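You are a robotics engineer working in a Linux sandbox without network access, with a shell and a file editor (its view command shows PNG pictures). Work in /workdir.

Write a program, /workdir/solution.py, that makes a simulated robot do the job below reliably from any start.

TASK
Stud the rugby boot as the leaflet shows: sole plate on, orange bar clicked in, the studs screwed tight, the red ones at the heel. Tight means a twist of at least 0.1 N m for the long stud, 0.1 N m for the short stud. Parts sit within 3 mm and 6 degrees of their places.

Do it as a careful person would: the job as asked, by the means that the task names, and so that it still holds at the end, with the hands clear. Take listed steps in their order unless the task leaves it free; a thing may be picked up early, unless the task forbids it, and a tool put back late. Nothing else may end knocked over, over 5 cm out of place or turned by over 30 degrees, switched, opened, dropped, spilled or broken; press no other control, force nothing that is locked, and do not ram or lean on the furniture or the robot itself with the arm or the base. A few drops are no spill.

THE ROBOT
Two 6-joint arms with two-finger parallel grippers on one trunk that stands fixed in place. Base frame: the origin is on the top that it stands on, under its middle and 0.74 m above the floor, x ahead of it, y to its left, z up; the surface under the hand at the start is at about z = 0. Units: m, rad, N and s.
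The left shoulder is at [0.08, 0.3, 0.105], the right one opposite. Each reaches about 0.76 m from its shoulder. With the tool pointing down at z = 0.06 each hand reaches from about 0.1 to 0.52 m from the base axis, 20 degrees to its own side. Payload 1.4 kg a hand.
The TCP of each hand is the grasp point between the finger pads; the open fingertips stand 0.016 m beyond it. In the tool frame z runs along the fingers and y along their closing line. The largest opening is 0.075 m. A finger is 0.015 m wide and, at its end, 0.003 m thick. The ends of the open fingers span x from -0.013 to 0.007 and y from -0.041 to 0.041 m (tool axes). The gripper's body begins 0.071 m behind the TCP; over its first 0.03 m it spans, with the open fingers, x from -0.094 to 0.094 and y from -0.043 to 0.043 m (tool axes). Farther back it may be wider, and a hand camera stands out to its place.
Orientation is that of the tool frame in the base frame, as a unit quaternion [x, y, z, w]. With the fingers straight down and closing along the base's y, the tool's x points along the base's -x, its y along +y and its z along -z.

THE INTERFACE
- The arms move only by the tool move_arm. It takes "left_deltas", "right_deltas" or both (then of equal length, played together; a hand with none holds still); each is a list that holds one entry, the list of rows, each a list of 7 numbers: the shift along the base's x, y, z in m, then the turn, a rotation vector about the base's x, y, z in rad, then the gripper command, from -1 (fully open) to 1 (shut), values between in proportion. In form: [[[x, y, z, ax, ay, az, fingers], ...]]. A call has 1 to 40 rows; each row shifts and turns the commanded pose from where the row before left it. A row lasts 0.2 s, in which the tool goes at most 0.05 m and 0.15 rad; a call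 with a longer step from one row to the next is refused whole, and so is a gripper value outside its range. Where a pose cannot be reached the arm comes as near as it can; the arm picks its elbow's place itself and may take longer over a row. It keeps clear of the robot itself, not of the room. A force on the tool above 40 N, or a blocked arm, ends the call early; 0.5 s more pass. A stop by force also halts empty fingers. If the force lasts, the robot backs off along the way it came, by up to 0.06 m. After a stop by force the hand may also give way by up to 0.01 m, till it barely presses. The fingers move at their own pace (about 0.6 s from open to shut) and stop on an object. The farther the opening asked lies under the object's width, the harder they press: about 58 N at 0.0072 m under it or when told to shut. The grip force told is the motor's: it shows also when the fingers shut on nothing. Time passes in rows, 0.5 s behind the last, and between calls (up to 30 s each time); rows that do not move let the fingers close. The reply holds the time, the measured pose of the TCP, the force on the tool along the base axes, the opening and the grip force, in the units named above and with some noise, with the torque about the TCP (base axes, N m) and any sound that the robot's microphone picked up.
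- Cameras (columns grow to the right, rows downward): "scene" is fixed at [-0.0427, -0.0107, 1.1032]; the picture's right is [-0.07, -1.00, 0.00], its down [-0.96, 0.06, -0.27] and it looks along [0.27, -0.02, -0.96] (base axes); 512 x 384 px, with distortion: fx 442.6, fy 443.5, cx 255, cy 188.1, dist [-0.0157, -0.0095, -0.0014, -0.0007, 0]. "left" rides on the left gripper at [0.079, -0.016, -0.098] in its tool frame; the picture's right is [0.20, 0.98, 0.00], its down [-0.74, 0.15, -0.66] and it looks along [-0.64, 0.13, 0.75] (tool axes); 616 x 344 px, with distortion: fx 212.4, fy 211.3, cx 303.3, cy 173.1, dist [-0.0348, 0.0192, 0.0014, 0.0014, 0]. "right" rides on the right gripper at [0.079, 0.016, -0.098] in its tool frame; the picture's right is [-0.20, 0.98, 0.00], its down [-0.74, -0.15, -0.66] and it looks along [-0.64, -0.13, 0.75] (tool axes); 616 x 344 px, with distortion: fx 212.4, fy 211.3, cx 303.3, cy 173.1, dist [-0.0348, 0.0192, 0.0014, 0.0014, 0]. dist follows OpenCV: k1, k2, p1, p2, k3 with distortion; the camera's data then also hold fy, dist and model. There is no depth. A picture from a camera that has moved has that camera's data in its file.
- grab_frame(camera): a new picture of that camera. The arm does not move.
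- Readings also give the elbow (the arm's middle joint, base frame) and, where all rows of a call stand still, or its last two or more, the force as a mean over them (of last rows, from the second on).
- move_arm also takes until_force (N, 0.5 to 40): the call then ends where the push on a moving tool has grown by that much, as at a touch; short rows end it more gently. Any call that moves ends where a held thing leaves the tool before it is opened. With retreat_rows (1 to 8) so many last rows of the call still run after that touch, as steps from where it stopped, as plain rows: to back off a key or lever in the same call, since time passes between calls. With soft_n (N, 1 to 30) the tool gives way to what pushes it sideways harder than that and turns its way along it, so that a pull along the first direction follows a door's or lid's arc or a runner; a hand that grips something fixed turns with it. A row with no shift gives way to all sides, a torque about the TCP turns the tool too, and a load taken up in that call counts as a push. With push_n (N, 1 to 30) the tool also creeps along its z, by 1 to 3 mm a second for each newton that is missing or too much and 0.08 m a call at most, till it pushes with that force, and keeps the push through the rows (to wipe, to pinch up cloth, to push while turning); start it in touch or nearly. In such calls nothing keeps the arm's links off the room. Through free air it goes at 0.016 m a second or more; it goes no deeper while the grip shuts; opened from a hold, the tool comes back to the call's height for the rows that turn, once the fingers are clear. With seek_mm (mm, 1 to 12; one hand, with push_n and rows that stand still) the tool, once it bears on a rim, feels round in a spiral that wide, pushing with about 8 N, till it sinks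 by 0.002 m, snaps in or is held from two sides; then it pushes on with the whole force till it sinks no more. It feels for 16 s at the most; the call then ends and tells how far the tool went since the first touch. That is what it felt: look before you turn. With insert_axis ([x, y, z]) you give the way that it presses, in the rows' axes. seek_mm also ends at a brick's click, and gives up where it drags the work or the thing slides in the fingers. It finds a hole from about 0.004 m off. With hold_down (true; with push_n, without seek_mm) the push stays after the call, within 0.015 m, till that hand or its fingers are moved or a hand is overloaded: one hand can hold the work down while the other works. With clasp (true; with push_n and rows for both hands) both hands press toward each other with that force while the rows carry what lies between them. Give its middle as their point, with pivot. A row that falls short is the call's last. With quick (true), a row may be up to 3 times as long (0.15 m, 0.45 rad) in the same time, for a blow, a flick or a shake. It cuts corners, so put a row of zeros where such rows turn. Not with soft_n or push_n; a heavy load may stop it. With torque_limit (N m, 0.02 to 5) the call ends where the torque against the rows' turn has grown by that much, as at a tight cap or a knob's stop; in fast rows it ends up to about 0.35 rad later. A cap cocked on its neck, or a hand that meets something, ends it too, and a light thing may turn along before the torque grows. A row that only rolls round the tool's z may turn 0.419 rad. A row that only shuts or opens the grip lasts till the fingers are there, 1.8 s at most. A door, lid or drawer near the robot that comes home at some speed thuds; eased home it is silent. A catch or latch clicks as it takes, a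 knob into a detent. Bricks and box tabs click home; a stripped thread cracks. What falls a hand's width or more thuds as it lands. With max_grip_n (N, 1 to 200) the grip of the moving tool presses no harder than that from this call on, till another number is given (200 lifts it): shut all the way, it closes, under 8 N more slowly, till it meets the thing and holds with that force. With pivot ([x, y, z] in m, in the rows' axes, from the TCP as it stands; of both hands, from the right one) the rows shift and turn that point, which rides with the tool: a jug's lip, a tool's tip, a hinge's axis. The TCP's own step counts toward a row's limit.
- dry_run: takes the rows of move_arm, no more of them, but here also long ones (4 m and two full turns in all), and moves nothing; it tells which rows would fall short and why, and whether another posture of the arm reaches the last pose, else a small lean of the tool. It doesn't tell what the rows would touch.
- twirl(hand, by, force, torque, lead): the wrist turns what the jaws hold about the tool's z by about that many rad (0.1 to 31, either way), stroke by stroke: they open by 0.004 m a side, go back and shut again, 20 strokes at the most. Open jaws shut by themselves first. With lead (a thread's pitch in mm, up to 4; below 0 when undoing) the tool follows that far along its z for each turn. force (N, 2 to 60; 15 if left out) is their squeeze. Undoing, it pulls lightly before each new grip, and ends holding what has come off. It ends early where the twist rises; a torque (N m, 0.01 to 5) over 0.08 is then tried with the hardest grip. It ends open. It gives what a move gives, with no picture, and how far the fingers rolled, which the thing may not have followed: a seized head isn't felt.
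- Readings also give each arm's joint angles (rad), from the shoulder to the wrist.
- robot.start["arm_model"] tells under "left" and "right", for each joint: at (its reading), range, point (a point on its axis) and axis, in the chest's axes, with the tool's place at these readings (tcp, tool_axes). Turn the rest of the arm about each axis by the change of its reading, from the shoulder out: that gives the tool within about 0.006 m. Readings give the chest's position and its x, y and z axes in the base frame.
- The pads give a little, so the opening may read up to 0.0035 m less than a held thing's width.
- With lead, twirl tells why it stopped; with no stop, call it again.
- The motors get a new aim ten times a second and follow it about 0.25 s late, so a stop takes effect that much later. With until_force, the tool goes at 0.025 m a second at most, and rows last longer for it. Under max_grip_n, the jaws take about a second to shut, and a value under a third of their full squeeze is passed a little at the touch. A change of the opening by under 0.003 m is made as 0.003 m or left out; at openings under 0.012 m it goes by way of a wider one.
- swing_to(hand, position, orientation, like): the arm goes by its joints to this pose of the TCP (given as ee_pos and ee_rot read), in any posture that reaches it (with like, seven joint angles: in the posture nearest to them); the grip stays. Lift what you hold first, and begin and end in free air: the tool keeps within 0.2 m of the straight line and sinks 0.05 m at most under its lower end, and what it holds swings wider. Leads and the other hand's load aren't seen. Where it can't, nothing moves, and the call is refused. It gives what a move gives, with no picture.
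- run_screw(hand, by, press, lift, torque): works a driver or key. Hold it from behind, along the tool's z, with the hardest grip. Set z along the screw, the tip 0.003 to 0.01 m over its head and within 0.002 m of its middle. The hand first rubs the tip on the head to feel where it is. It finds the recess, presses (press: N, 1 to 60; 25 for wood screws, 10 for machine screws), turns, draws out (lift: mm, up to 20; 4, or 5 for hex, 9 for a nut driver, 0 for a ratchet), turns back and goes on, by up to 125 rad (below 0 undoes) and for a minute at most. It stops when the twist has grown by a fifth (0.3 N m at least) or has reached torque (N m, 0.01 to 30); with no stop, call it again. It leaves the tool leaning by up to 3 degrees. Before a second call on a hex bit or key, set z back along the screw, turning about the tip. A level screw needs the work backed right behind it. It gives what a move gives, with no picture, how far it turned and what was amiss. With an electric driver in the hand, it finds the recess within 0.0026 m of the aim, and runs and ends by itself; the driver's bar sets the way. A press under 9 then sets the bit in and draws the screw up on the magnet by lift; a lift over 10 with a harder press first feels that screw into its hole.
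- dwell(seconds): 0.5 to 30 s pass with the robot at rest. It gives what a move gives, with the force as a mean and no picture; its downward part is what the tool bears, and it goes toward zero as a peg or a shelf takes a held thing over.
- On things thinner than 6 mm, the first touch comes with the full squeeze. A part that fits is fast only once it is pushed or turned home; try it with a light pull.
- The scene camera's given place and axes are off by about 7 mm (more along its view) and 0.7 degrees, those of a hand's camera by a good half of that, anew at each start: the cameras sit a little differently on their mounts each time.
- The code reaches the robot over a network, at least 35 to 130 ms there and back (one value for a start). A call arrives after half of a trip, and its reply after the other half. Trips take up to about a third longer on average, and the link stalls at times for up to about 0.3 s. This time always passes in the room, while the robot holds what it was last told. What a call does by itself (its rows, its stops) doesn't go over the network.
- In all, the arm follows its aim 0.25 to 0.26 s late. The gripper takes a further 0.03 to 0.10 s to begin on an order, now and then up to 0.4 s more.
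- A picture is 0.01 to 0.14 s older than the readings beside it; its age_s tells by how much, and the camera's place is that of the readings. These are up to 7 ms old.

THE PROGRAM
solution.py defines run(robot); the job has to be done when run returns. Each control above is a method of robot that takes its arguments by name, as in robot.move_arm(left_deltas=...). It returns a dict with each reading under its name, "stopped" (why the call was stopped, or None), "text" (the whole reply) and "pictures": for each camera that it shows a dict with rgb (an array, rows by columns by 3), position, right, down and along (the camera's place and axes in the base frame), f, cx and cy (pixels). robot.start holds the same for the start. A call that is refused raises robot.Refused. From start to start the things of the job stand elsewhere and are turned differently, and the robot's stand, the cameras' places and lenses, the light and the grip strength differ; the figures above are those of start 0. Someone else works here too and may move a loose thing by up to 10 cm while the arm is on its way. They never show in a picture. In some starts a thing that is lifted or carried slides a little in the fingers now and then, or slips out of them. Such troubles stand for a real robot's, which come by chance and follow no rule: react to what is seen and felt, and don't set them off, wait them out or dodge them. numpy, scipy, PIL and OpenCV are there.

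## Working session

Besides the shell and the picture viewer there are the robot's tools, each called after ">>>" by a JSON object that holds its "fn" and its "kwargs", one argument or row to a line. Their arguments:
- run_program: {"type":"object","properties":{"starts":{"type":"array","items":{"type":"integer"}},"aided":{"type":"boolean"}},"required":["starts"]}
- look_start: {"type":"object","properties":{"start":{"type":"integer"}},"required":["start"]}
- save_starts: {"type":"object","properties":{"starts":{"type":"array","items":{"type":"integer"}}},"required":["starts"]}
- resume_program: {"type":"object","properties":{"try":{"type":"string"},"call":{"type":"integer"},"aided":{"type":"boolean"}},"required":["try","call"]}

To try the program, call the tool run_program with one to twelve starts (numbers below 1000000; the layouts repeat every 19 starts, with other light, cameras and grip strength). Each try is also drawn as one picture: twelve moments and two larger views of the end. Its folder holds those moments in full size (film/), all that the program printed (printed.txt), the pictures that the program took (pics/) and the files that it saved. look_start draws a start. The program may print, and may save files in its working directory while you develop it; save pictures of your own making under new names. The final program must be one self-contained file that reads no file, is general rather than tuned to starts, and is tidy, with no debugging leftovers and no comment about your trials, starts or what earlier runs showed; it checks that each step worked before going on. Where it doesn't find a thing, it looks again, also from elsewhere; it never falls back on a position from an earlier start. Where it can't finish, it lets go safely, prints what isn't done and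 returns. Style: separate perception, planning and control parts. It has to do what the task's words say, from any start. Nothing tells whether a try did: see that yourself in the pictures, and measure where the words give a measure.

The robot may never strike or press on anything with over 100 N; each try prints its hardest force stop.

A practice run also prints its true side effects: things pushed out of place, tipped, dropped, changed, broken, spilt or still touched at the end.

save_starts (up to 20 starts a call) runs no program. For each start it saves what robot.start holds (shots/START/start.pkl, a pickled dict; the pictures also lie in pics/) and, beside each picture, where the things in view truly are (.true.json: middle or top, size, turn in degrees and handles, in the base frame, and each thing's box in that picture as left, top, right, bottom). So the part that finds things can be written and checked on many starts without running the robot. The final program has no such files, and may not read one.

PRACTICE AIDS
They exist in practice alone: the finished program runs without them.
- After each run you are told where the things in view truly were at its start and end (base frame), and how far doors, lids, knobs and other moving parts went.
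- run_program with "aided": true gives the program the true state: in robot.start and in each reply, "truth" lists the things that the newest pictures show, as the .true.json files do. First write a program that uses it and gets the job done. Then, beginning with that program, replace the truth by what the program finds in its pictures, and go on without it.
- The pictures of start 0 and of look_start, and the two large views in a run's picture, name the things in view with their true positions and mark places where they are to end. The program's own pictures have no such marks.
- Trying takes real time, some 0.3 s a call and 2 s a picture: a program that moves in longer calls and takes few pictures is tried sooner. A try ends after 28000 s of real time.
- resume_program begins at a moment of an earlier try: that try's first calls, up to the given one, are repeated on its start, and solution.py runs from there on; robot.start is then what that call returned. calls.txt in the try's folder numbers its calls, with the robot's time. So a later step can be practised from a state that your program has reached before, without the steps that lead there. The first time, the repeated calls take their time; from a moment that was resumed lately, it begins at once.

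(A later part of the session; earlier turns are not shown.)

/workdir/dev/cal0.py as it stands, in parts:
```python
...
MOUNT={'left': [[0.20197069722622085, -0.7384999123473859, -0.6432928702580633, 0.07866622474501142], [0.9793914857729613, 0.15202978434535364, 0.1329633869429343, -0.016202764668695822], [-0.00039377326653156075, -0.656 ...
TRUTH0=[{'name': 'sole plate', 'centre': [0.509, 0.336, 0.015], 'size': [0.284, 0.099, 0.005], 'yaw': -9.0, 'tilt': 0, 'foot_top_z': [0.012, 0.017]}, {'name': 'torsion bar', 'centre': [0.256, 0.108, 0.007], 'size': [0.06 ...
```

```bash
cd /workdir; cut -c1-170 runs/019_start0/printed.txt | sed "s/'name': 'long stud',//" | grep -v grip| paste - - | head -60
```

```text
M 0.1 yaw 0.1 t 525.1 pinch [349.2 104.2 157.6] F [0.4, 1.1, 1.3] M [0.02, 0.03, -0.03] op 0.0159 None []	       { 'centre': [0.348, 0.105, 0.15], 'yaw': -49.0, 'tilt': 0, 'foot_top_z': [0.136, 0.164]}
M 0.2 yaw -0.0 t 526.3 pinch [349.8 103.7 157.6] F [0.1, 2.2, 1.3] M [-0.08, 0.04, 0.01] op 0.0159 None []	       { 'centre': [0.348, 0.105, 0.15], 'yaw': -49.0, 'tilt': 0, 'foot_top_z': [0.136, 0.164]}
M 0.3 yaw -0.0 t 527.5 pinch [350.2 103.4 157.6] F [-0.1, 0.1, -0.3] M [0.04, -0.07, 0.06] op 0.0159 None []	       { 'centre': [0.348, 0.105, 0.15], 'yaw': -49.0, 'tilt': 0, 'foot_top_z': [0.136, 0.164]}
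M 0.4 yaw -0.2 t 528.6 pinch [350.4 103.3 157.6] F [-2.4, -1.4, -0.1] M [-0.01, -0.16, 0.04] op 0.0159 None []	       { 'centre': [0.348, 0.105, 0.15], 'yaw': -49.0, 'tilt': 0, 'foot_top_z': [0.136, 0.164]}
M 0.5 yaw -0.3 t 529.8 pinch [350.4 103.2 157.6] F [0.6, 5.2, 3.5] M [-0.25, -0.03, 0.15] op 0.0159 None []	       { 'centre': [0.348, 0.105, 0.15], 'yaw': -49.0, 'tilt': 0, 'foot_top_z': [0.136, 0.164]}
M 0.6 yaw -0.4 t 531.0 pinch [350.5 103.1 157.7] F [4.6, 8.6, 6.9] M [-0.14, 0.12, 0.28] op 0.0159 None []	       { 'centre': [0.348, 0.105, 0.15], 'yaw': -49.0, 'tilt': 0, 'foot_top_z': [0.136, 0.164]}
M 0.7 yaw -0.7 t 532.1 pinch [350.6 103.  157.6] F [3.0, 5.3, 5.3] M [-0.16, 0.04, 0.35] op 0.0159 None []	       { 'centre': [0.349, 0.105, 0.15], 'yaw': -49.0, 'tilt': 0, 'foot_top_z': [0.136, 0.164]}
M 0.8 yaw -0.9 t 533.3 pinch [350.8 102.9 157.6] F [2.0, 4.4, 4.4] M [-0.15, -0.07, 0.32] op 0.0159 None []	       { 'centre': [0.349, 0.105, 0.15], 'yaw': -49.0, 'tilt': 0, 'foot_top_z': [0.136, 0.164]}
M 0.9 yaw -1.4 t 534.5 pinch [350.8 102.7 157.5] F [-1.7, 0.8, 0.6] M [-0.16, -0.08, 0.4] op 0.0159 None []	       { 'centre': [0.349, 0.105, 0.15], 'yaw': -50.0, 'tilt': 0, 'foot_top_z': [0.136, 0.164]}
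M 1.0 yaw -2.4 t 535.6 pinch [350.9 102.7 157.4] F [-1.9, -1.4, 0.2] M [-0.09, -0.09, 0.49] op 0.0159 None []	       { 'centre': [0.349, 0.105, 0.15], 'yaw': -50.0, 'tilt': 0, 'foot_top_z': [0.136, 0.164]}
M 1.1 yaw -3.8 t 536.9 pinch [350.9 102.6 157.5] F [-0.1, 3.7, 3.5] M [-0.2, -0.1, 0.4] op 0.0159 None []	       { 'centre': [0.349, 0.105, 0.15], 'yaw': -51.0, 'tilt': 0, 'foot_top_z': [0.136, 0.164]}
M 1.2 yaw -5.3 t 538.3 pinch [351.  102.5 157.5] F [-0.2, 4.1, 1.8] M [-0.2, -0.08, 0.47] op 0.0159 None []	       { 'centre': [0.349, 0.105, 0.15], 'yaw': -52.0, 'tilt': 0, 'foot_top_z': [0.136, 0.164]}
M 1.3 yaw -7.1 t 539.4 pinch [351.  102.3 157.6] F [0.3, 3.7, 2.4] M [-0.2, -0.09, 0.52] op 0.0159 None []	       { 'centre': [0.349, 0.105, 0.15], 'yaw': -53.0, 'tilt': 0, 'foot_top_z': [0.136, 0.164]}
M 1.4 yaw -9.6 t 540.6 pinch [351.1 102.1 157.4] F [-1.4, 0.9, 0.0] M [-0.19, -0.1, 0.55] op 0.0159 None []	       { 'centre': [0.349, 0.105, 0.15], 'yaw': -55.0, 'tilt': 0, 'foot_top_z': [0.136, 0.164]}
M 1.5 yaw -12.3 t 541.8 pinch [351.4 102.  157.3] F [-3.5, -1.4, 0.1] M [-0.2, -0.11, 0.59] op 0.0159 None []	       { 'centre': [0.349, 0.105, 0.15], 'yaw': -56.0, 'tilt': 0, 'foot_top_z': [0.136, 0.164]}
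M 1.6 yaw -15.5 t 542.9 pinch [351.5 101.8 157.7] F [0.3, 4.2, 3.7] M [-0.14, -0.04, 0.62] op 0.0159 None []	       { 'centre': [0.349, 0.105, 0.15], 'yaw': -58.0, 'tilt': 0, 'foot_top_z': [0.136, 0.164]}
M 1.7 yaw -19.5 t 544.1 pinch [351.9 101.6 157.7] F [-0.3, 2.5, 1.9] M [-0.09, -0.08, 0.65] op 0.0159 None []	       { 'centre': [0.348, 0.105, 0.15], 'yaw': -59.0, 'tilt': 0, 'foot_top_z': [0.136, 0.164]}
M 1.8 yaw -23.5 t 545.3 pinch [352.4 101.3 157.7] F [-0.8, 5.9, 4.0] M [-0.06, -0.06, 0.62] op 0.0162 None []	       { 'centre': [0.349, 0.105, 0.15], 'yaw': -61.0, 'tilt': 0, 'foot_top_z': [0.136, 0.164]}
M 1.9 yaw -28.2 t 546.4 pinch [352.9 101.  157.9] F [1.2, 6.4, 5.7] M [-0.04, -0.09, 0.6] op 0.0162 None []	       { 'centre': [0.349, 0.105, 0.15], 'yaw': -61.0, 'tilt': 0, 'foot_top_z': [0.136, 0.164]}
M 2.0 yaw -33.3 t 547.6 pinch [353.3 100.6 158.2] F [-1.5, 2.8, 2.5] M [-0.17, -0.07, 0.6] op 0.0165 None []	       { 'centre': [0.349, 0.105, 0.15], 'yaw': -62.0, 'tilt': 0, 'foot_top_z': [0.136, 0.164]}
51.851773262023926	
```

```bash
cd /workdir
cat > solution.py <<'E'
import time
def run(robot):
    t0=time.time()
    for k in range(3):
        t=time.time(); robot.dwell(seconds=15); print('%.1f'%(time.time()-t),end=' ')
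    t=time.time(); robot.grab_frame(camera='left'); print('pic %.1f'%(time.time()-t),'from %.1f to %.1f'%(t0%10000,time.time()%10000))
E
```

```text
(no output)
```

>>> {"fn": "run_program", "kwargs": {
  "starts": [0,1,2,3,4,5],
  "aided": true
}}

```text
start 0: the program ran to its end; ended at 47 s after 4 calls; force stops 0; side effects: none; picture: runs/020_start0/film.png
truly, at the start (base frame, m): sole plate middle [0.509, 0.336, 0.015], turned -9.0 degrees; torsion bar middle [0.256, 0.108, 0.007], turned 61.0 degrees; long stud middle [0.43, -0.173, 0.009], turned 2.0 degrees; long stud middle [0.293, -0.332, 0.022], turned -90.0 degrees; short stud middle [0.152, -0.091, 0.009], turned -133.0 degrees; short stud middle [0.154, -0.168, 0.009], turned -71.0 degrees; short stud middle [0.428, -0.287, 0.009], turned 61.0 degrees; short stud middle [0.482, -0.372, 0.009], turned -43.0 degrees; stud holder middle [0.32, -0.28, 0.008], turned -90.0 degrees; sole plate rest middle [0.51, 0.34, 0.006], turned -9.0 degrees; leaflet middle [0.616, -0.069, 0.133], turned -104.0 degrees
truly, at the end (base frame, m): sole plate middle [0.509, 0.336, 0.015], turned -9.0 degrees; torsion bar middle [0.256, 0.108, 0.007], turned 61.0 degrees; long stud middle [0.43, -0.173, 0.009], turned 2.0 degrees; long stud middle [0.293, -0.332, 0.022], turned -90.0 degrees; short stud middle [0.152, -0.091, 0.009], turned -133.0 degrees; short stud middle [0.154, -0.168, 0.009], turned -71.0 degrees; short stud middle [0.428, -0.287, 0.009], turned 61.0 degrees; short stud middle [0.482, -0.372, 0.009], turned -43.0 degrees; stud holder middle [0.32, -0.28, 0.008], turned -90.0 degrees; sole plate rest middle [0.51, 0.34, 0.006], turned -9.0 degrees; leaflet middle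 [0.616, -0.069, 0.133], turned -104.0 degrees
10.3 10.2 11.1 pic 0.9 from 2343.1 to 2375.6

start 1: the program ran to its end; ended at 47 s after 4 calls; force stops 0; side effects: none; picture: runs/020_start1/film.png
truly, at the start (base frame, m): sole plate middle [0.278, 0.266, 0.015], turned -19.0 degrees; torsion bar middle [0.206, 0.14, 0.007], turned 169.0 degrees; long stud middle [0.354, -0.204, 0.022], turned -77.0 degrees; long stud middle [0.179, -0.407, 0.009], turned -18.0 degrees; short stud middle [0.114, -0.123, 0.009], turned 41.0 degrees; short stud middle [0.199, -0.309, 0.009], turned 114.0 degrees; short stud middle [0.365, -0.255, 0.02], turned -77.0 degrees; short stud middle [0.397, -0.384, 0.009], turned -26.0 degrees; stud holder middle [0.339, -0.261, 0.008], turned -77.0 degrees; sole plate rest middle [0.279, 0.269, 0.006], turned -19.0 degrees; leaflet middle [0.631, 0.027, 0.133], turned -78.0 degrees
truly, at the end (base frame, m): sole plate middle [0.278, 0.266, 0.015], turned -19.0 degrees; torsion bar middle [0.206, 0.14, 0.007], turned 169.0 degrees; long stud middle [0.354, -0.204, 0.022], turned -77.0 degrees; long stud middle [0.179, -0.407, 0.009], turned -18.0 degrees; short stud middle [0.114, -0.123, 0.009], turned 41.0 degrees; short stud middle [0.199, -0.309, 0.009], turned 114.0 degrees; short stud middle [0.365, -0.255, 0.02], turned -77.0 degrees; short stud middle [0.397, -0.384, 0.009], turned -26.0 degrees; stud holder middle [0.339, -0.261, 0.008], turned -77.0 degrees; sole plate rest middle [0.279, 0.269, 0.006], turned -19.0 degrees; leaflet middle [0.631, 0.027, 0.133], turned -78.0 degrees
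10.0 10.6 11.0 pic 1.9 from 2347.8 to 2381.3

start 2: the program ran to its end; ended at 47 s after 4 calls; force stops 0; side effects: none; picture: runs/020_start2/film.png
truly, at the start (base frame, m): sole plate middle [0.735, -0.157, 0.015], turned -112.0 degrees; torsion bar middle [0.491, 0.121, 0.007], turned -107.0 degrees; long stud middle [0.287, -0.16, 0.009], turned 162.0 degrees; long stud middle [0.071, 0.113, 0.009], turned 52.0 degrees; short stud middle [0.265, 0.177, 0.009], turned 69.0 degrees; short stud middle [0.197, 0.115, 0.02], turned -153.0 degrees; short stud middle [0.225, -0.153, 0.009], turned -15.0 degrees; short stud middle [0.071, -0.045, 0.009], turned -123.0 degrees; leaflet middle [0.383, -0.396, 0.133], turned -179.0 degrees; stud holder middle [0.209, 0.091, 0.008], turned -153.0 degrees; sole plate rest middle [0.738, -0.158, 0.006], turned -112.0 degrees
truly, at the end (base frame, m): sole plate middle [0.735, -0.157, 0.015], turned -112.0 degrees; torsion bar middle [0.491, 0.121, 0.007], turned -107.0 degrees; long stud middle [0.287, -0.16, 0.009], turned 162.0 degrees; long stud middle [0.071, 0.113, 0.009], turned 52.0 degrees; short stud middle [0.265, 0.177, 0.009], turned 69.0 degrees; short stud middle [0.197, 0.115, 0.02], turned -153.0 degrees; short stud middle [0.225, -0.153, 0.009], turned -15.0 degrees; short stud middle [0.071, -0.045, 0.009], turned -123.0 degrees; leaflet middle [0.383, -0.396, 0.133], turned -179.0 degrees; stud holder middle [0.209, 0.091, 0.008], turned -153.0 degrees; sole plate rest middle [0.738, -0.158, 0.006], turned -112.0 degrees
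10.6 10.8 11.3 pic 0.8 from 2362.5 to 2396.0

start 3: the program ran to its end; ended at 47 s after 4 calls; force stops 0; side effects: none; picture: runs/020_start3/film.png
truly, at the start (base frame, m): sole plate middle [0.325, 0.363, 0.015], turned -4.0 degrees; torsion bar middle [0.275, 0.244, 0.007], turned 114.0 degrees; long stud middle [0.41, -0.227, 0.022], turned -98.0 degrees; long stud middle [0.223, -0.198, 0.009], turned 78.0 degrees; short stud middle [0.117, 0.033, 0.009], turned -153.0 degrees; short stud middle [0.224, -0.136, 0.009], turned -124.0 degrees; short stud middle [0.402, -0.279, 0.02], turned -98.0 degrees; short stud middle [0.394, -0.33, 0.02], turned -98.0 degrees; stud holder middle [0.375, -0.275, 0.008], turned -98.0 degrees; sole plate rest middle [0.325, 0.366, 0.006], turned -4.0 degrees; leaflet middle [0.674, 0.044, 0.133], turned -93.0 degrees
truly, at the end (base frame, m): sole plate middle [0.325, 0.363, 0.015], turned -4.0 degrees; torsion bar middle [0.275, 0.244, 0.007], turned 114.0 degrees; long stud middle [0.41, -0.227, 0.022], turned -98.0 degrees; long stud middle [0.223, -0.198, 0.009], turned 78.0 degrees; short stud middle [0.117, 0.033, 0.009], turned -153.0 degrees; short stud middle [0.224, -0.136, 0.009], turned -124.0 degrees; short stud middle [0.402, -0.279, 0.02], turned -98.0 degrees; short stud middle [0.394, -0.33, 0.02], turned -98.0 degrees; stud holder middle [0.375, -0.275, 0.008], turned -98.0 degrees; sole plate rest middle [0.325, 0.366, 0.006], turned -4.0 degrees; leaflet middle [0.674, 0.044, 0.133], turned -93.0 degrees
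10.6 10.8 10.8 pic 1.8 from 2347.5 to 2381.6

start 4: the program ran to its end; ended at 47 s after 4 calls; force stops 0; side effects: none; picture: runs/020_start4/film.png
truly, at the start (base frame, m): sole plate middle [0.294, 0.353, 0.015], turned 16.0 degrees; torsion bar middle [0.201, 0.112, 0.007], turned 24.0 degrees; long stud middle [0.347, -0.228, 0.022], turned -90.0 degrees; long stud middle [0.41, -0.414, 0.009], turned 54.0 degrees; short stud middle [0.25, -0.149, 0.009], turned 37.0 degrees; short stud middle [0.14, -0.212, 0.009], turned 21.0 degrees; short stud middle [0.456, -0.229, 0.009], turned 16.0 degrees; short stud middle [0.459, -0.348, 0.009], turned -174.0 degrees; stud holder middle [0.32, -0.28, 0.008], turned -90.0 degrees; sole plate rest middle [0.293, 0.357, 0.006], turned 16.0 degrees; leaflet middle [0.619, -0.067, 0.133], turned -82.0 degrees
truly, at the end (base frame, m): sole plate middle [0.294, 0.353, 0.015], turned 16.0 degrees; torsion bar middle [0.201, 0.112, 0.007], turned 24.0 degrees; long stud middle [0.347, -0.228, 0.022], turned -90.0 degrees; long stud middle [0.41, -0.414, 0.009], turned 54.0 degrees; short stud middle [0.25, -0.149, 0.009], turned 37.0 degrees; short stud middle [0.14, -0.212, 0.009], turned 21.0 degrees; short stud middle [0.456, -0.229, 0.009], turned 16.0 degrees; short stud middle [0.459, -0.348, 0.009], turned -174.0 degrees; stud holder middle [0.32, -0.28, 0.008], turned -90.0 degrees; sole plate rest middle [0.293, 0.357, 0.006], turned 16.0 degrees; leaflet middle [0.619, -0.067, 0.133], turned -82.0 degrees
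9.6 10.5 11.0 pic 0.9 from 2347.9 to 2379.9

start 5: the program ran to its end; ended at 47 s after 4 calls; force stops 0; side effects: none; picture: runs/020_start5/film.png
truly, at the start (base frame, m): sole plate middle [0.411, 0.406, 0.015], turned -26.0 degrees; torsion bar middle [0.279, 0.244, 0.007], turned -178.0 degrees; long stud middle [0.343, -0.141, 0.009], turned 94.0 degrees; long stud middle [0.13, -0.232, 0.009], turned 115.0 degrees; short stud middle [0.206, -0.162, 0.02], turned -116.0 degrees; short stud middle [0.183, -0.208, 0.02], turned -116.0 degrees; short stud middle [0.394, -0.296, 0.009], turned 180.0 degrees; short stud middle [0.439, -0.31, 0.009], turned 39.0 degrees; sole plate rest middle [0.413, 0.41, 0.006], turned -26.0 degrees; stud holder middle [0.207, -0.22, 0.008], turned -116.0 degrees; leaflet middle [0.555, -0.02, 0.133], turned -101.0 degrees
truly, at the end (base frame, m): sole plate middle [0.411, 0.406, 0.015], turned -26.0 degrees; torsion bar middle [0.279, 0.244, 0.007], turned -178.0 degrees; long stud middle [0.343, -0.141, 0.009], turned 94.0 degrees; long stud middle [0.13, -0.232, 0.009], turned 115.0 degrees; short stud middle [0.206, -0.162, 0.02], turned -116.0 degrees; short stud middle [0.183, -0.208, 0.02], turned -116.0 degrees; short stud middle [0.394, -0.296, 0.009], turned 180.0 degrees; short stud middle [0.439, -0.31, 0.009], turned 39.0 degrees; sole plate rest middle [0.413, 0.41, 0.006], turned -26.0 degrees; stud holder middle [0.207, -0.22, 0.008], turned -116.0 degrees; leaflet middle [0.555, -0.02, 0.133], turned -101.0 degrees
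10.8 11.0 11.1 pic 0.8 from 2367.5 to 2401.2
```

```bash
cd /workdir && ls dev tmp runs | head -150
```

```text
dev:
cal0.py
e1.py
e2.py
e3.py
e3run.py
kin.py
lib0.py
p0_geom.py
p1_plan.py
p2_calib.py
x1.py
x10.py
x2.py
x3.py
x4.py
x5.py
x6.py
x7.py
x8.py
x9.py
x_arm.py

runs:
002_start5
003_start0
004_start4
005_start0
006_start0
007_start0
008_start0
009_start0
010_start0
011_start0
012_start0
013_start0
014_start0
015_start0
016_start0
017_start0
018_start0
019_start0
020_start0
020_start1
020_start2
020_start3
020_start4
020_start5

tmp:
a.png
an1.py
an2.py
an3.py
b.png
c.png
cam.py
common.py
crop.py
fit0.py
kin.py
kinfit.py
layouts.py
learn.py
learn2.py
learn3.py
mean_boot-0.004.npy
mean_boot0.npy
mean_plate0.npy
mont.py
pts.pkl
v1.py
v2.py
v3.py
v4.py
v5.py
v6.py
```

```bash
cd /workdir && cat dev/p0_geom.py dev/p1_plan.py dev/p2_calib.py
```

```text
import cv2
import numpy as np
from scipy.optimize import least_squares
from scipy.spatial.transform import Rotation

# ======================================================================================
# Geometry
# ======================================================================================

X, Y, Z = np.eye(3)
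HANDS = ("left", "right")


def rot(vector):
    return Rotation.from_rotvec(vector).as_matrix()


def rotvec(matrix):
    return Rotation.from_matrix(matrix).as_rotvec()


def pose(position=(0, 0, 0), rotation=np.eye(3)):
    T = np.eye(4)
    T[:3, :3], T[:3, 3] = rotation, position
    return T


def twist(vector):
    """The pose made of a shift (first three numbers) and a rotation vector (last three)."""
    return pose(vector[:3], rot(vector[3:6]))


def flat_pose(x, y, yaw, z=0.0):
    return pose((x, y, z), rot(yaw * Z))


def inv(T):
    return pose(-T[:3, :3].T @ T[:3, 3], T[:3, :3].T)


def apply(T, points):
    return np.asarray(points, float) @ T[:3, :3].T + T[:3, 3]


def shifted(T, shift):
    return pose(T[:3, 3] + shift, T[:3, :3])


def turned(T, vector, centre):
    R = rot(vector)
    return pose(centre + R @ (T[:3, 3] - centre), R @ T[:3, :3])


def heading(vector):
    return float(np.arctan2(vector[1], vector[0]))


def direction(angle):
    return np.array([np.cos(angle), np.sin(angle), 0.0])


def wrap(angle, period=2 * np.pi):
    return (angle + period / 2) % period - period / 2


def norm(vector):
    return np.linalg.norm(vector, axis=-1)


def tool_axes(yaw, lean=0.0):
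    """Tool pointing down with its camera facing `yaw`; a positive lean lowers the camera."""
    return rot(yaw * Z) @ rot(-lean * Y) @ np.diag([-1.0, 1.0, -1.0])


def spin(axis, angles):
    """Rotation matrices about one base axis (0, 1 or 2) for an array of angles."""
    i, j = (axis + 1) % 3, (axis + 2) % 3
    R = np.zeros(np.shape(angles) + (3, 3))
    R[..., axis, axis] = 1
    R[..., i, i] = R[..., j, j] = np.cos(angles)
    R[..., j, i] = np.sin(angles)
    R[..., i, j] = -np.sin(angles)
    return R


class Chain:
    """One arm as its motors see it. Joint vectors are yaw, three pitches, wrist swing, roll."""

    JOINTS = [0, 1, 3, 4, 5, 6]
    TOOL_DOWN = np.diag([-1.0, 1.0, -1.0])

    def __init__(self, model, chest):
        at = np.array(model["at"])[self.JOINTS]
        point = np.array(model["point"])[self.JOINTS] + chest
        axis = np.array(model["axis"])[self.JOINTS]
        side = np.sign(axis[0, 2])
        self.sign = np.array([side, 1, 1, 1, -side, -side])
        self.zero = np.array([0, 0, 0, 0, np.pi / 2, 0])
        ends = (np.array(model["range"])[self.JOINTS].T - self.zero) * self.sign
        self.low, self.high = ends.min(0), ends.max(0)
        self.base = np.array([point[0, 0], point[0, 1], point[1, 2]])
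        wrist = point[4] + axis[4] * np.dot(point[5] - point[4], axis[4])
        self.shoulder = norm(point[1, :2] - point[0, :2])
        self.upper, self.fore, self.neck = norm(np.diff([*point[1:4], wrist], axis=0))
        self.crank = np.arccos((point[3, 2] - point[2, 2]) / self.fore) - at[1] - at[2]
        self.tcp = np.array(model["tool_axes"]) @ (np.array(model["tcp"]) + chest - wrist) * [1, 0, 1]

    def frames(self, q):
        """Joint points (shoulder, elbow, neck, wrist), the neck's axes and the tool's pose."""
        q = np.asarray(q, float)
        yaw = spin(2, q[..., 0])
        out, pitch = yaw[..., 0], np.cumsum(q[..., 1:4], axis=-1) + [0, self.crank, 0]
        points = [self.base + self.shoulder * out]
        for k, length in enumerate((self.upper, self.fore, self.neck)):
            angle = pitch[..., k, None]
            points.append(points[-1] + length * (np.sin(angle) * out + np.cos(angle) * Z))
        neck = yaw @ spin(1, pitch[..., 2] - np.pi)
        T = np.zeros(q.shape[:-1] + (4, 4))
        T[..., :3, :3] = neck @ spin(0, q[..., 4]) @ spin(2, q[..., 5]) @ self.TOOL_DOWN
        T[..., :3, 3] = points[-1] + T[..., :3, :3] @ self.tcp
        T[..., 3, 3] = 1
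        return np.stack(points, axis=-2), neck, T

    def forward(self, q):
        return self.frames(q)[2]

    def inverse(self, T):
        """Elbow-up joints for tool poses; NaN where the arm is too short."""
        T = np.asarray(T, float)
        wrist = T[..., :3, 3] - T[..., :3, :3] @ self.tcp - self.base
        yaw = np.arctan2(wrist[..., 1], wrist[..., 0])
        R = spin(2, -yaw) @ T[..., :3, :3] @ self.TOOL_DOWN
        swing = -np.arcsin(np.clip(R[..., 1, 2], -1, 1))
        pitch = np.arctan2(R[..., 0, 2], R[..., 2, 2]) + np.pi
        roll = np.arctan2(R[..., 1, 0], R[..., 1, 1])
        r = np.hypot(wrist[..., 0], wrist[..., 1]) - self.shoulder - self.neck * np.sin(pitch)
        h = wrist[..., 2] - self.neck * np.cos(pitch)
        with np.errstate(invalid="ignore"):
            bend = np.arccos((r * r + h * h - self.upper ** 2 - self.fore ** 2) / (2 * self.upper * self.fore))
        lift = np.arctan2(r, h) - np.arctan2(self.fore * np.sin(bend), self.upper + self.fore * np.cos(bend))
        elbow = bend - self.crank
        return np.stack([yaw, lift, elbow, pitch - lift - elbow, swing, roll], axis=-1)

    def slack(self, q):
        """How far (rad) joint vectors stay from the joints' ends and from the stretched elbow."""
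        q = np.asarray(q, float)
        room = np.minimum(np.minimum(q - self.low, self.high - q).min(-1), q[..., 2] + self.crank - 0.15)
        return np.nan_to_num(room, nan=-1.0)

    def axes(self, q):
        """Each joint's axis and a point on it, with the tool's pose."""
        points, neck, T = self.frames(q)
        across = neck[..., 1]
        axis = np.stack([np.broadcast_to(Z, across.shape), across, across, across, neck[..., 0], -T[..., :3, 2]], -2)
        foot = np.broadcast_to(self.base, across.shape)[..., None, :]
        return axis, np.concatenate([foot, points, points[..., 3:, :]], axis=-2), T

    def jacobian(self, q):
        axis, point, T = self.axes(q)
        return np.vstack([np.cross(axis, T[:3, 3] - point).T, axis.T])

# ======================================================================================
# Planning: room model and paths
# ======================================================================================

FULL_OPENING = 0.075
FINGER_TIP = 0.016                    # fingertips lie this far beyond the TCP
# Balls (x, y, z, radius) in the tool frame; a finger's y counts from its pad.
FINGER_BALLS = np.array([
    (0.001, 0.002, 0.013, 0.003), (-0.004, 0.002, 0.013, 0.003), (0.002, 0.002, 0.003, 0.004),
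    (-0.012, 0.002, 0.005, 0.004), (-0.021, 0.003, -0.004, 0.005), (0.001, 0.004, -0.010, 0.006),
    (-0.031, 0.004, -0.016, 0.006), (-0.001, 0.007, -0.025, 0.008), (-0.044, 0.006, -0.029, 0.008),
    (-0.003, 0.010, -0.045, 0.012), (-0.064, 0.009, -0.046, 0.010), (-0.092, 0.011, -0.062, 0.012),
    (-0.020, 0.008, -0.032, 0.011), (-0.035, 0.011, -0.052, 0.014)])
BODY_BALLS = np.array(
    [(x, y, -0.073, 0.016) for x in (-0.088, -0.06, -0.03, -0.004) for y in (-0.034, 0, 0.034)]
    + [(-0.044, 0, z, 0.035) for z in (-0.105, -0.14, -0.175)] + [(-0.09, 0, -0.098, 0.02)])


class Box:
    def __init__(self, T, low, high):
        low, high = np.array(low, float), np.array(high, float)
        self.T, self.half = T @ pose((low + high) / 2), (high - low) / 2

    def distance(self, points):
        d = np.abs((points - self.T[:3, 3]) @ self.T[:3, :3]) - self.half
        return norm(np.maximum(d, 0)) + np.minimum(d.max(-1), 0)


class Balls:
    def __init__(self, centres, radii):
        self.centres, self.radii = np.reshape(centres, (-1, 3)), np.asarray(radii, float)

    def distance(self, points):
        flat = points.reshape(-1, 3)
        square = (flat ** 2).sum(1)[:, None] - 2 * flat @ self.centres.T + (self.centres ** 2).sum(1)
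        return (np.sqrt(np.maximum(square, 0)) - self.radii).min(1).reshape(points.shape[:-1])


class Shape:
    """The arm as a set of balls, with its fingers at some opening and with what it carries."""

    def __init__(self, chain, lens, opening, load=()):
        self.chain = chain
        finger = FINGER_BALLS + (0, opening / 2, 0, 0)
        camera = [(lens[0] + 0.008, 1.1 * lens[1], lens[2] - 0.012, 0.018),
                  (0.05, 0.7 * lens[1], -0.117, 0.012), (0.02, 0.4 * lens[1], -0.12, 0.012)]
        self.tool = np.vstack([finger, finger * (1, -1, 1, 1), camera, BODY_BALLS, np.reshape(load, (-1, 4))])
        self.radii = np.r_[self.tool[:, 3], [0.04] * 3, [0.04] * 6, [0.045] * 5]
        self.hand = len(self.tool) + 3

    def balls(self, q):
        points, neck, T = self.chain.frames(q)
        shoulder, elbow, knuckle, wrist = (points[:, k, None] for k in range(4))
        tool = self.tool[:, :3] @ T[:, :3, :3].transpose(0, 2, 1) + T[:, None, :3, 3]
        motor = wrist + np.array([0.035, 0.07])[:, None] * neck[:, None, :, 0]
        up = np.cross(knuckle - elbow, neck[:, None, :, 1]) / self.chain.fore
        share = np.linspace(0, 1, 6)[:, None]
        fore = elbow + share * (knuckle - elbow) + 0.055 * np.minimum(4 * share, 1 - share) * up
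        upper = shoulder + share[1:] * (elbow - shoulder)
        return np.concatenate([tool, motor, knuckle, fore, upper], axis=1)

    def clearance(self, q, obstacles, table=True, skip=0):
        """Least gap for each joint vector; the first `skip` balls of each finger are left out."""
        q = np.atleast_2d(q)
        balls = self.balls(q)
        gap = balls[..., 2].copy() if table else np.ones(balls.shape[:2])
        for obstacle in obstacles:
            gap = np.minimum(gap, obstacle.distance(balls))
        gap -= self.radii
        gap[:, :skip] = gap[:, len(FINGER_BALLS):len(FINGER_BALLS) + skip] = 1.0
        hand, foot = balls[:, :self.hand], self.chain.base * (1, 1, 0)
        elbow = self.chain.frames(q)[0][:, 1, None]
        for a, b in ((foot, self.chain.base), (self.chain.base, elbow)):
            share = np.clip(((hand - a) * (b - a)).sum(-1) / ((b - a) ** 2).sum(-1), 0, 1)
            own = norm(hand - a - share[..., None] * (b - a)) - 0.055 - self.radii[:self.hand]
            gap[:, :self.hand] = np.minimum(gap[:, :self.hand], own)
        return gap.min(1)


JOINT_WEIGHT = np.array([0.4, 0.4, 0.35, 0.25, 0.17, 0.1])      # tool travel (m) for one rad


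def joint_line(a, b, step=0.012):
    count = max(1, int(np.ceil(norm((b - a) * JOINT_WEIGHT) / step)))
    return a + (b - a) * np.arange(1, count + 1)[:, None] / count


def find_path(shape, start, goal, obstacles, margin=0.02):
    """Corner points of a free joint path (RRT-Connect, then shortened), or None."""
    chain, rng = shape.chain, np.random.default_rng(0)
    ends = np.array([start, goal])
    room = shape.clearance(ends, obstacles) - 0.002

    def free(a, b):
        line = joint_line(a, b)
        needed = (room + 0.25 * norm((line[:, None] - ends) * JOINT_WEIGHT)).min(1)
        ok = shape.clearance(line, obstacles) >= np.minimum(needed, margin)
        return len(line) if ok.all() else int(np.argmin(ok)), line

    def joined(a, b):
        count, line = free(a, b)
        return count == len(line)

    def grow(tree, target):
        near = int(np.argmin(norm((np.array([q for q, _ in tree]) - target) * JOINT_WEIGHT)))
        count, line = free(tree[near][0], target)
        if count:
            tree.append((line[count - 1] if count == len(line) else line[(count - 1) * 2 // 3], near))
        return count > 0, count == len(line)

    def branch(tree):
        nodes, k = [], len(tree) - 1
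        while k is not None:
            nodes.append(tree[k][0])
            k = tree[k][1]
        return nodes

    if joined(start, goal):
        return [goal]
    trees = [[(start, None)], [(goal, None)]]
    for attempt in range(1200):
        spread = np.array([0.2, 0.4, 0.4, 0.4, 0.3, 0.3]) * min(0.5 + attempt / 100, 2)
        sample = start + rng.random() * (goal - start) + rng.normal(size=6) * spread - [0, 0.15, 0.15, 0, 0, 0]
        sample = np.clip(sample, np.maximum(chain.low + 0.04, [-9, -0.9, 0.45, -9, -1.2, -9]),
                         np.minimum(chain.high - 0.04, [9, 9, 9, 9, 1.2, 9]))
        first, second = trees[attempt % 2], trees[1 - attempt % 2]
        if grow(first, sample)[0] and grow(second, first[-1][0])[1]:
            path = branch(trees[0])[::-1] + branch(trees[1])[1:]
            break
    else:
        return None
    for _ in range(40):
        if len(path) < 3:
            break
        i, j = np.sort(rng.choice(len(path) - 1, 2, replace=False))
        a, b = (path[k] + rng.random() * (path[k + 1] - path[k]) for k in (i, j))
        if joined(a, b):
            path = path[:i + 1] + [a, b] + path[j + 1:]
    corners, k = [], 0
    while k < len(path) - 1:
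        k = next((j for j in range(len(path) - 1, k + 1, -1) if joined(path[k], path[j])), k + 1)
        corners.append(path[k])
    return corners


class Calibration:
    """Where an arm's tool and camera truly are, given its motors' readings.

    The rows of `values` are the joints' offsets, their sag for each N m, their backlash, the twist of
    the camera on its mount and the twist of the arm's foot.
    """

    SPREAD = np.array([[0.012, 0.012, 0.012, 0.03, 0.03, 0.02], [1e-5, 0.0007, 0.001, 0.006, 0.01, 0.002],
                       [0.0015, 0.0005, 0.0005, 0.001, 0.001, 0.0015], [0.003] * 3 + [0.005] * 3,
                       [0.005, 0.003, 0.003, 0.004, 0.01, 0.004]])
    USUAL = np.array([[0] * 6, [0, 0.0006, 0.001, 0.007, 0.014, 0],
                      [-0.0035, -0.0005, 0, -0.0007, -0.001, -0.002], [0] * 6, [0] * 6])
    MASSES = np.array([1.4, 1.0, 0.45, 0.4, 0.6])

    def __init__(self, chain, mount):
        self.chain, self.mount, self.values = chain, mount, self.USUAL.copy()

    def weight(self, q):
        """The torque that the arm's own weight puts on each joint."""
        axis, point, T = self.chain.axes(q)
        hand = T[..., :3, 3] + T[..., :3, :3] @ (-0.044, 0, -0.09)
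        centres = np.stack([point[..., 1:3, :].mean(-2), point[..., 2:4, :].mean(-2),
                            point[..., 4, :] + 0.04 * axis[..., 4, :], point[..., 4, :], hand], axis=-2)
        borne = np.triu(np.ones((6, 6)))[:, 1:] * self.MASSES
        lever = borne @ centres - borne.sum(1)[:, None] * point
        return (np.cross(lever, -9.81 * Z) * axis).sum(-1)

    def bend(self, q, lag, values):
        return values[0] + values[1] * self.weight(q) + values[2] * lag

    def tool(self, q, lag, values=None):
        values = self.values if values is None else values
        return twist(values[4]) @ self.chain.forward(q + self.bend(q, lag, values))

    def lens(self, values=None):
        """The camera's pose in the tool frame."""
        return self.mount @ twist((self.values if values is None else values)[3])

    def camera(self, q, lag, values=None):
        return self.tool(q, lag, values) @ self.lens(values)

    def motors(self, T, lag=0.0):
        """The readings at which the tool truly has these poses."""
        true = self.chain.inverse(inv(twist(self.values[4])) @ T)
        return true - self.bend(true - self.bend(true, lag, self.values), lag, self.values)
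```

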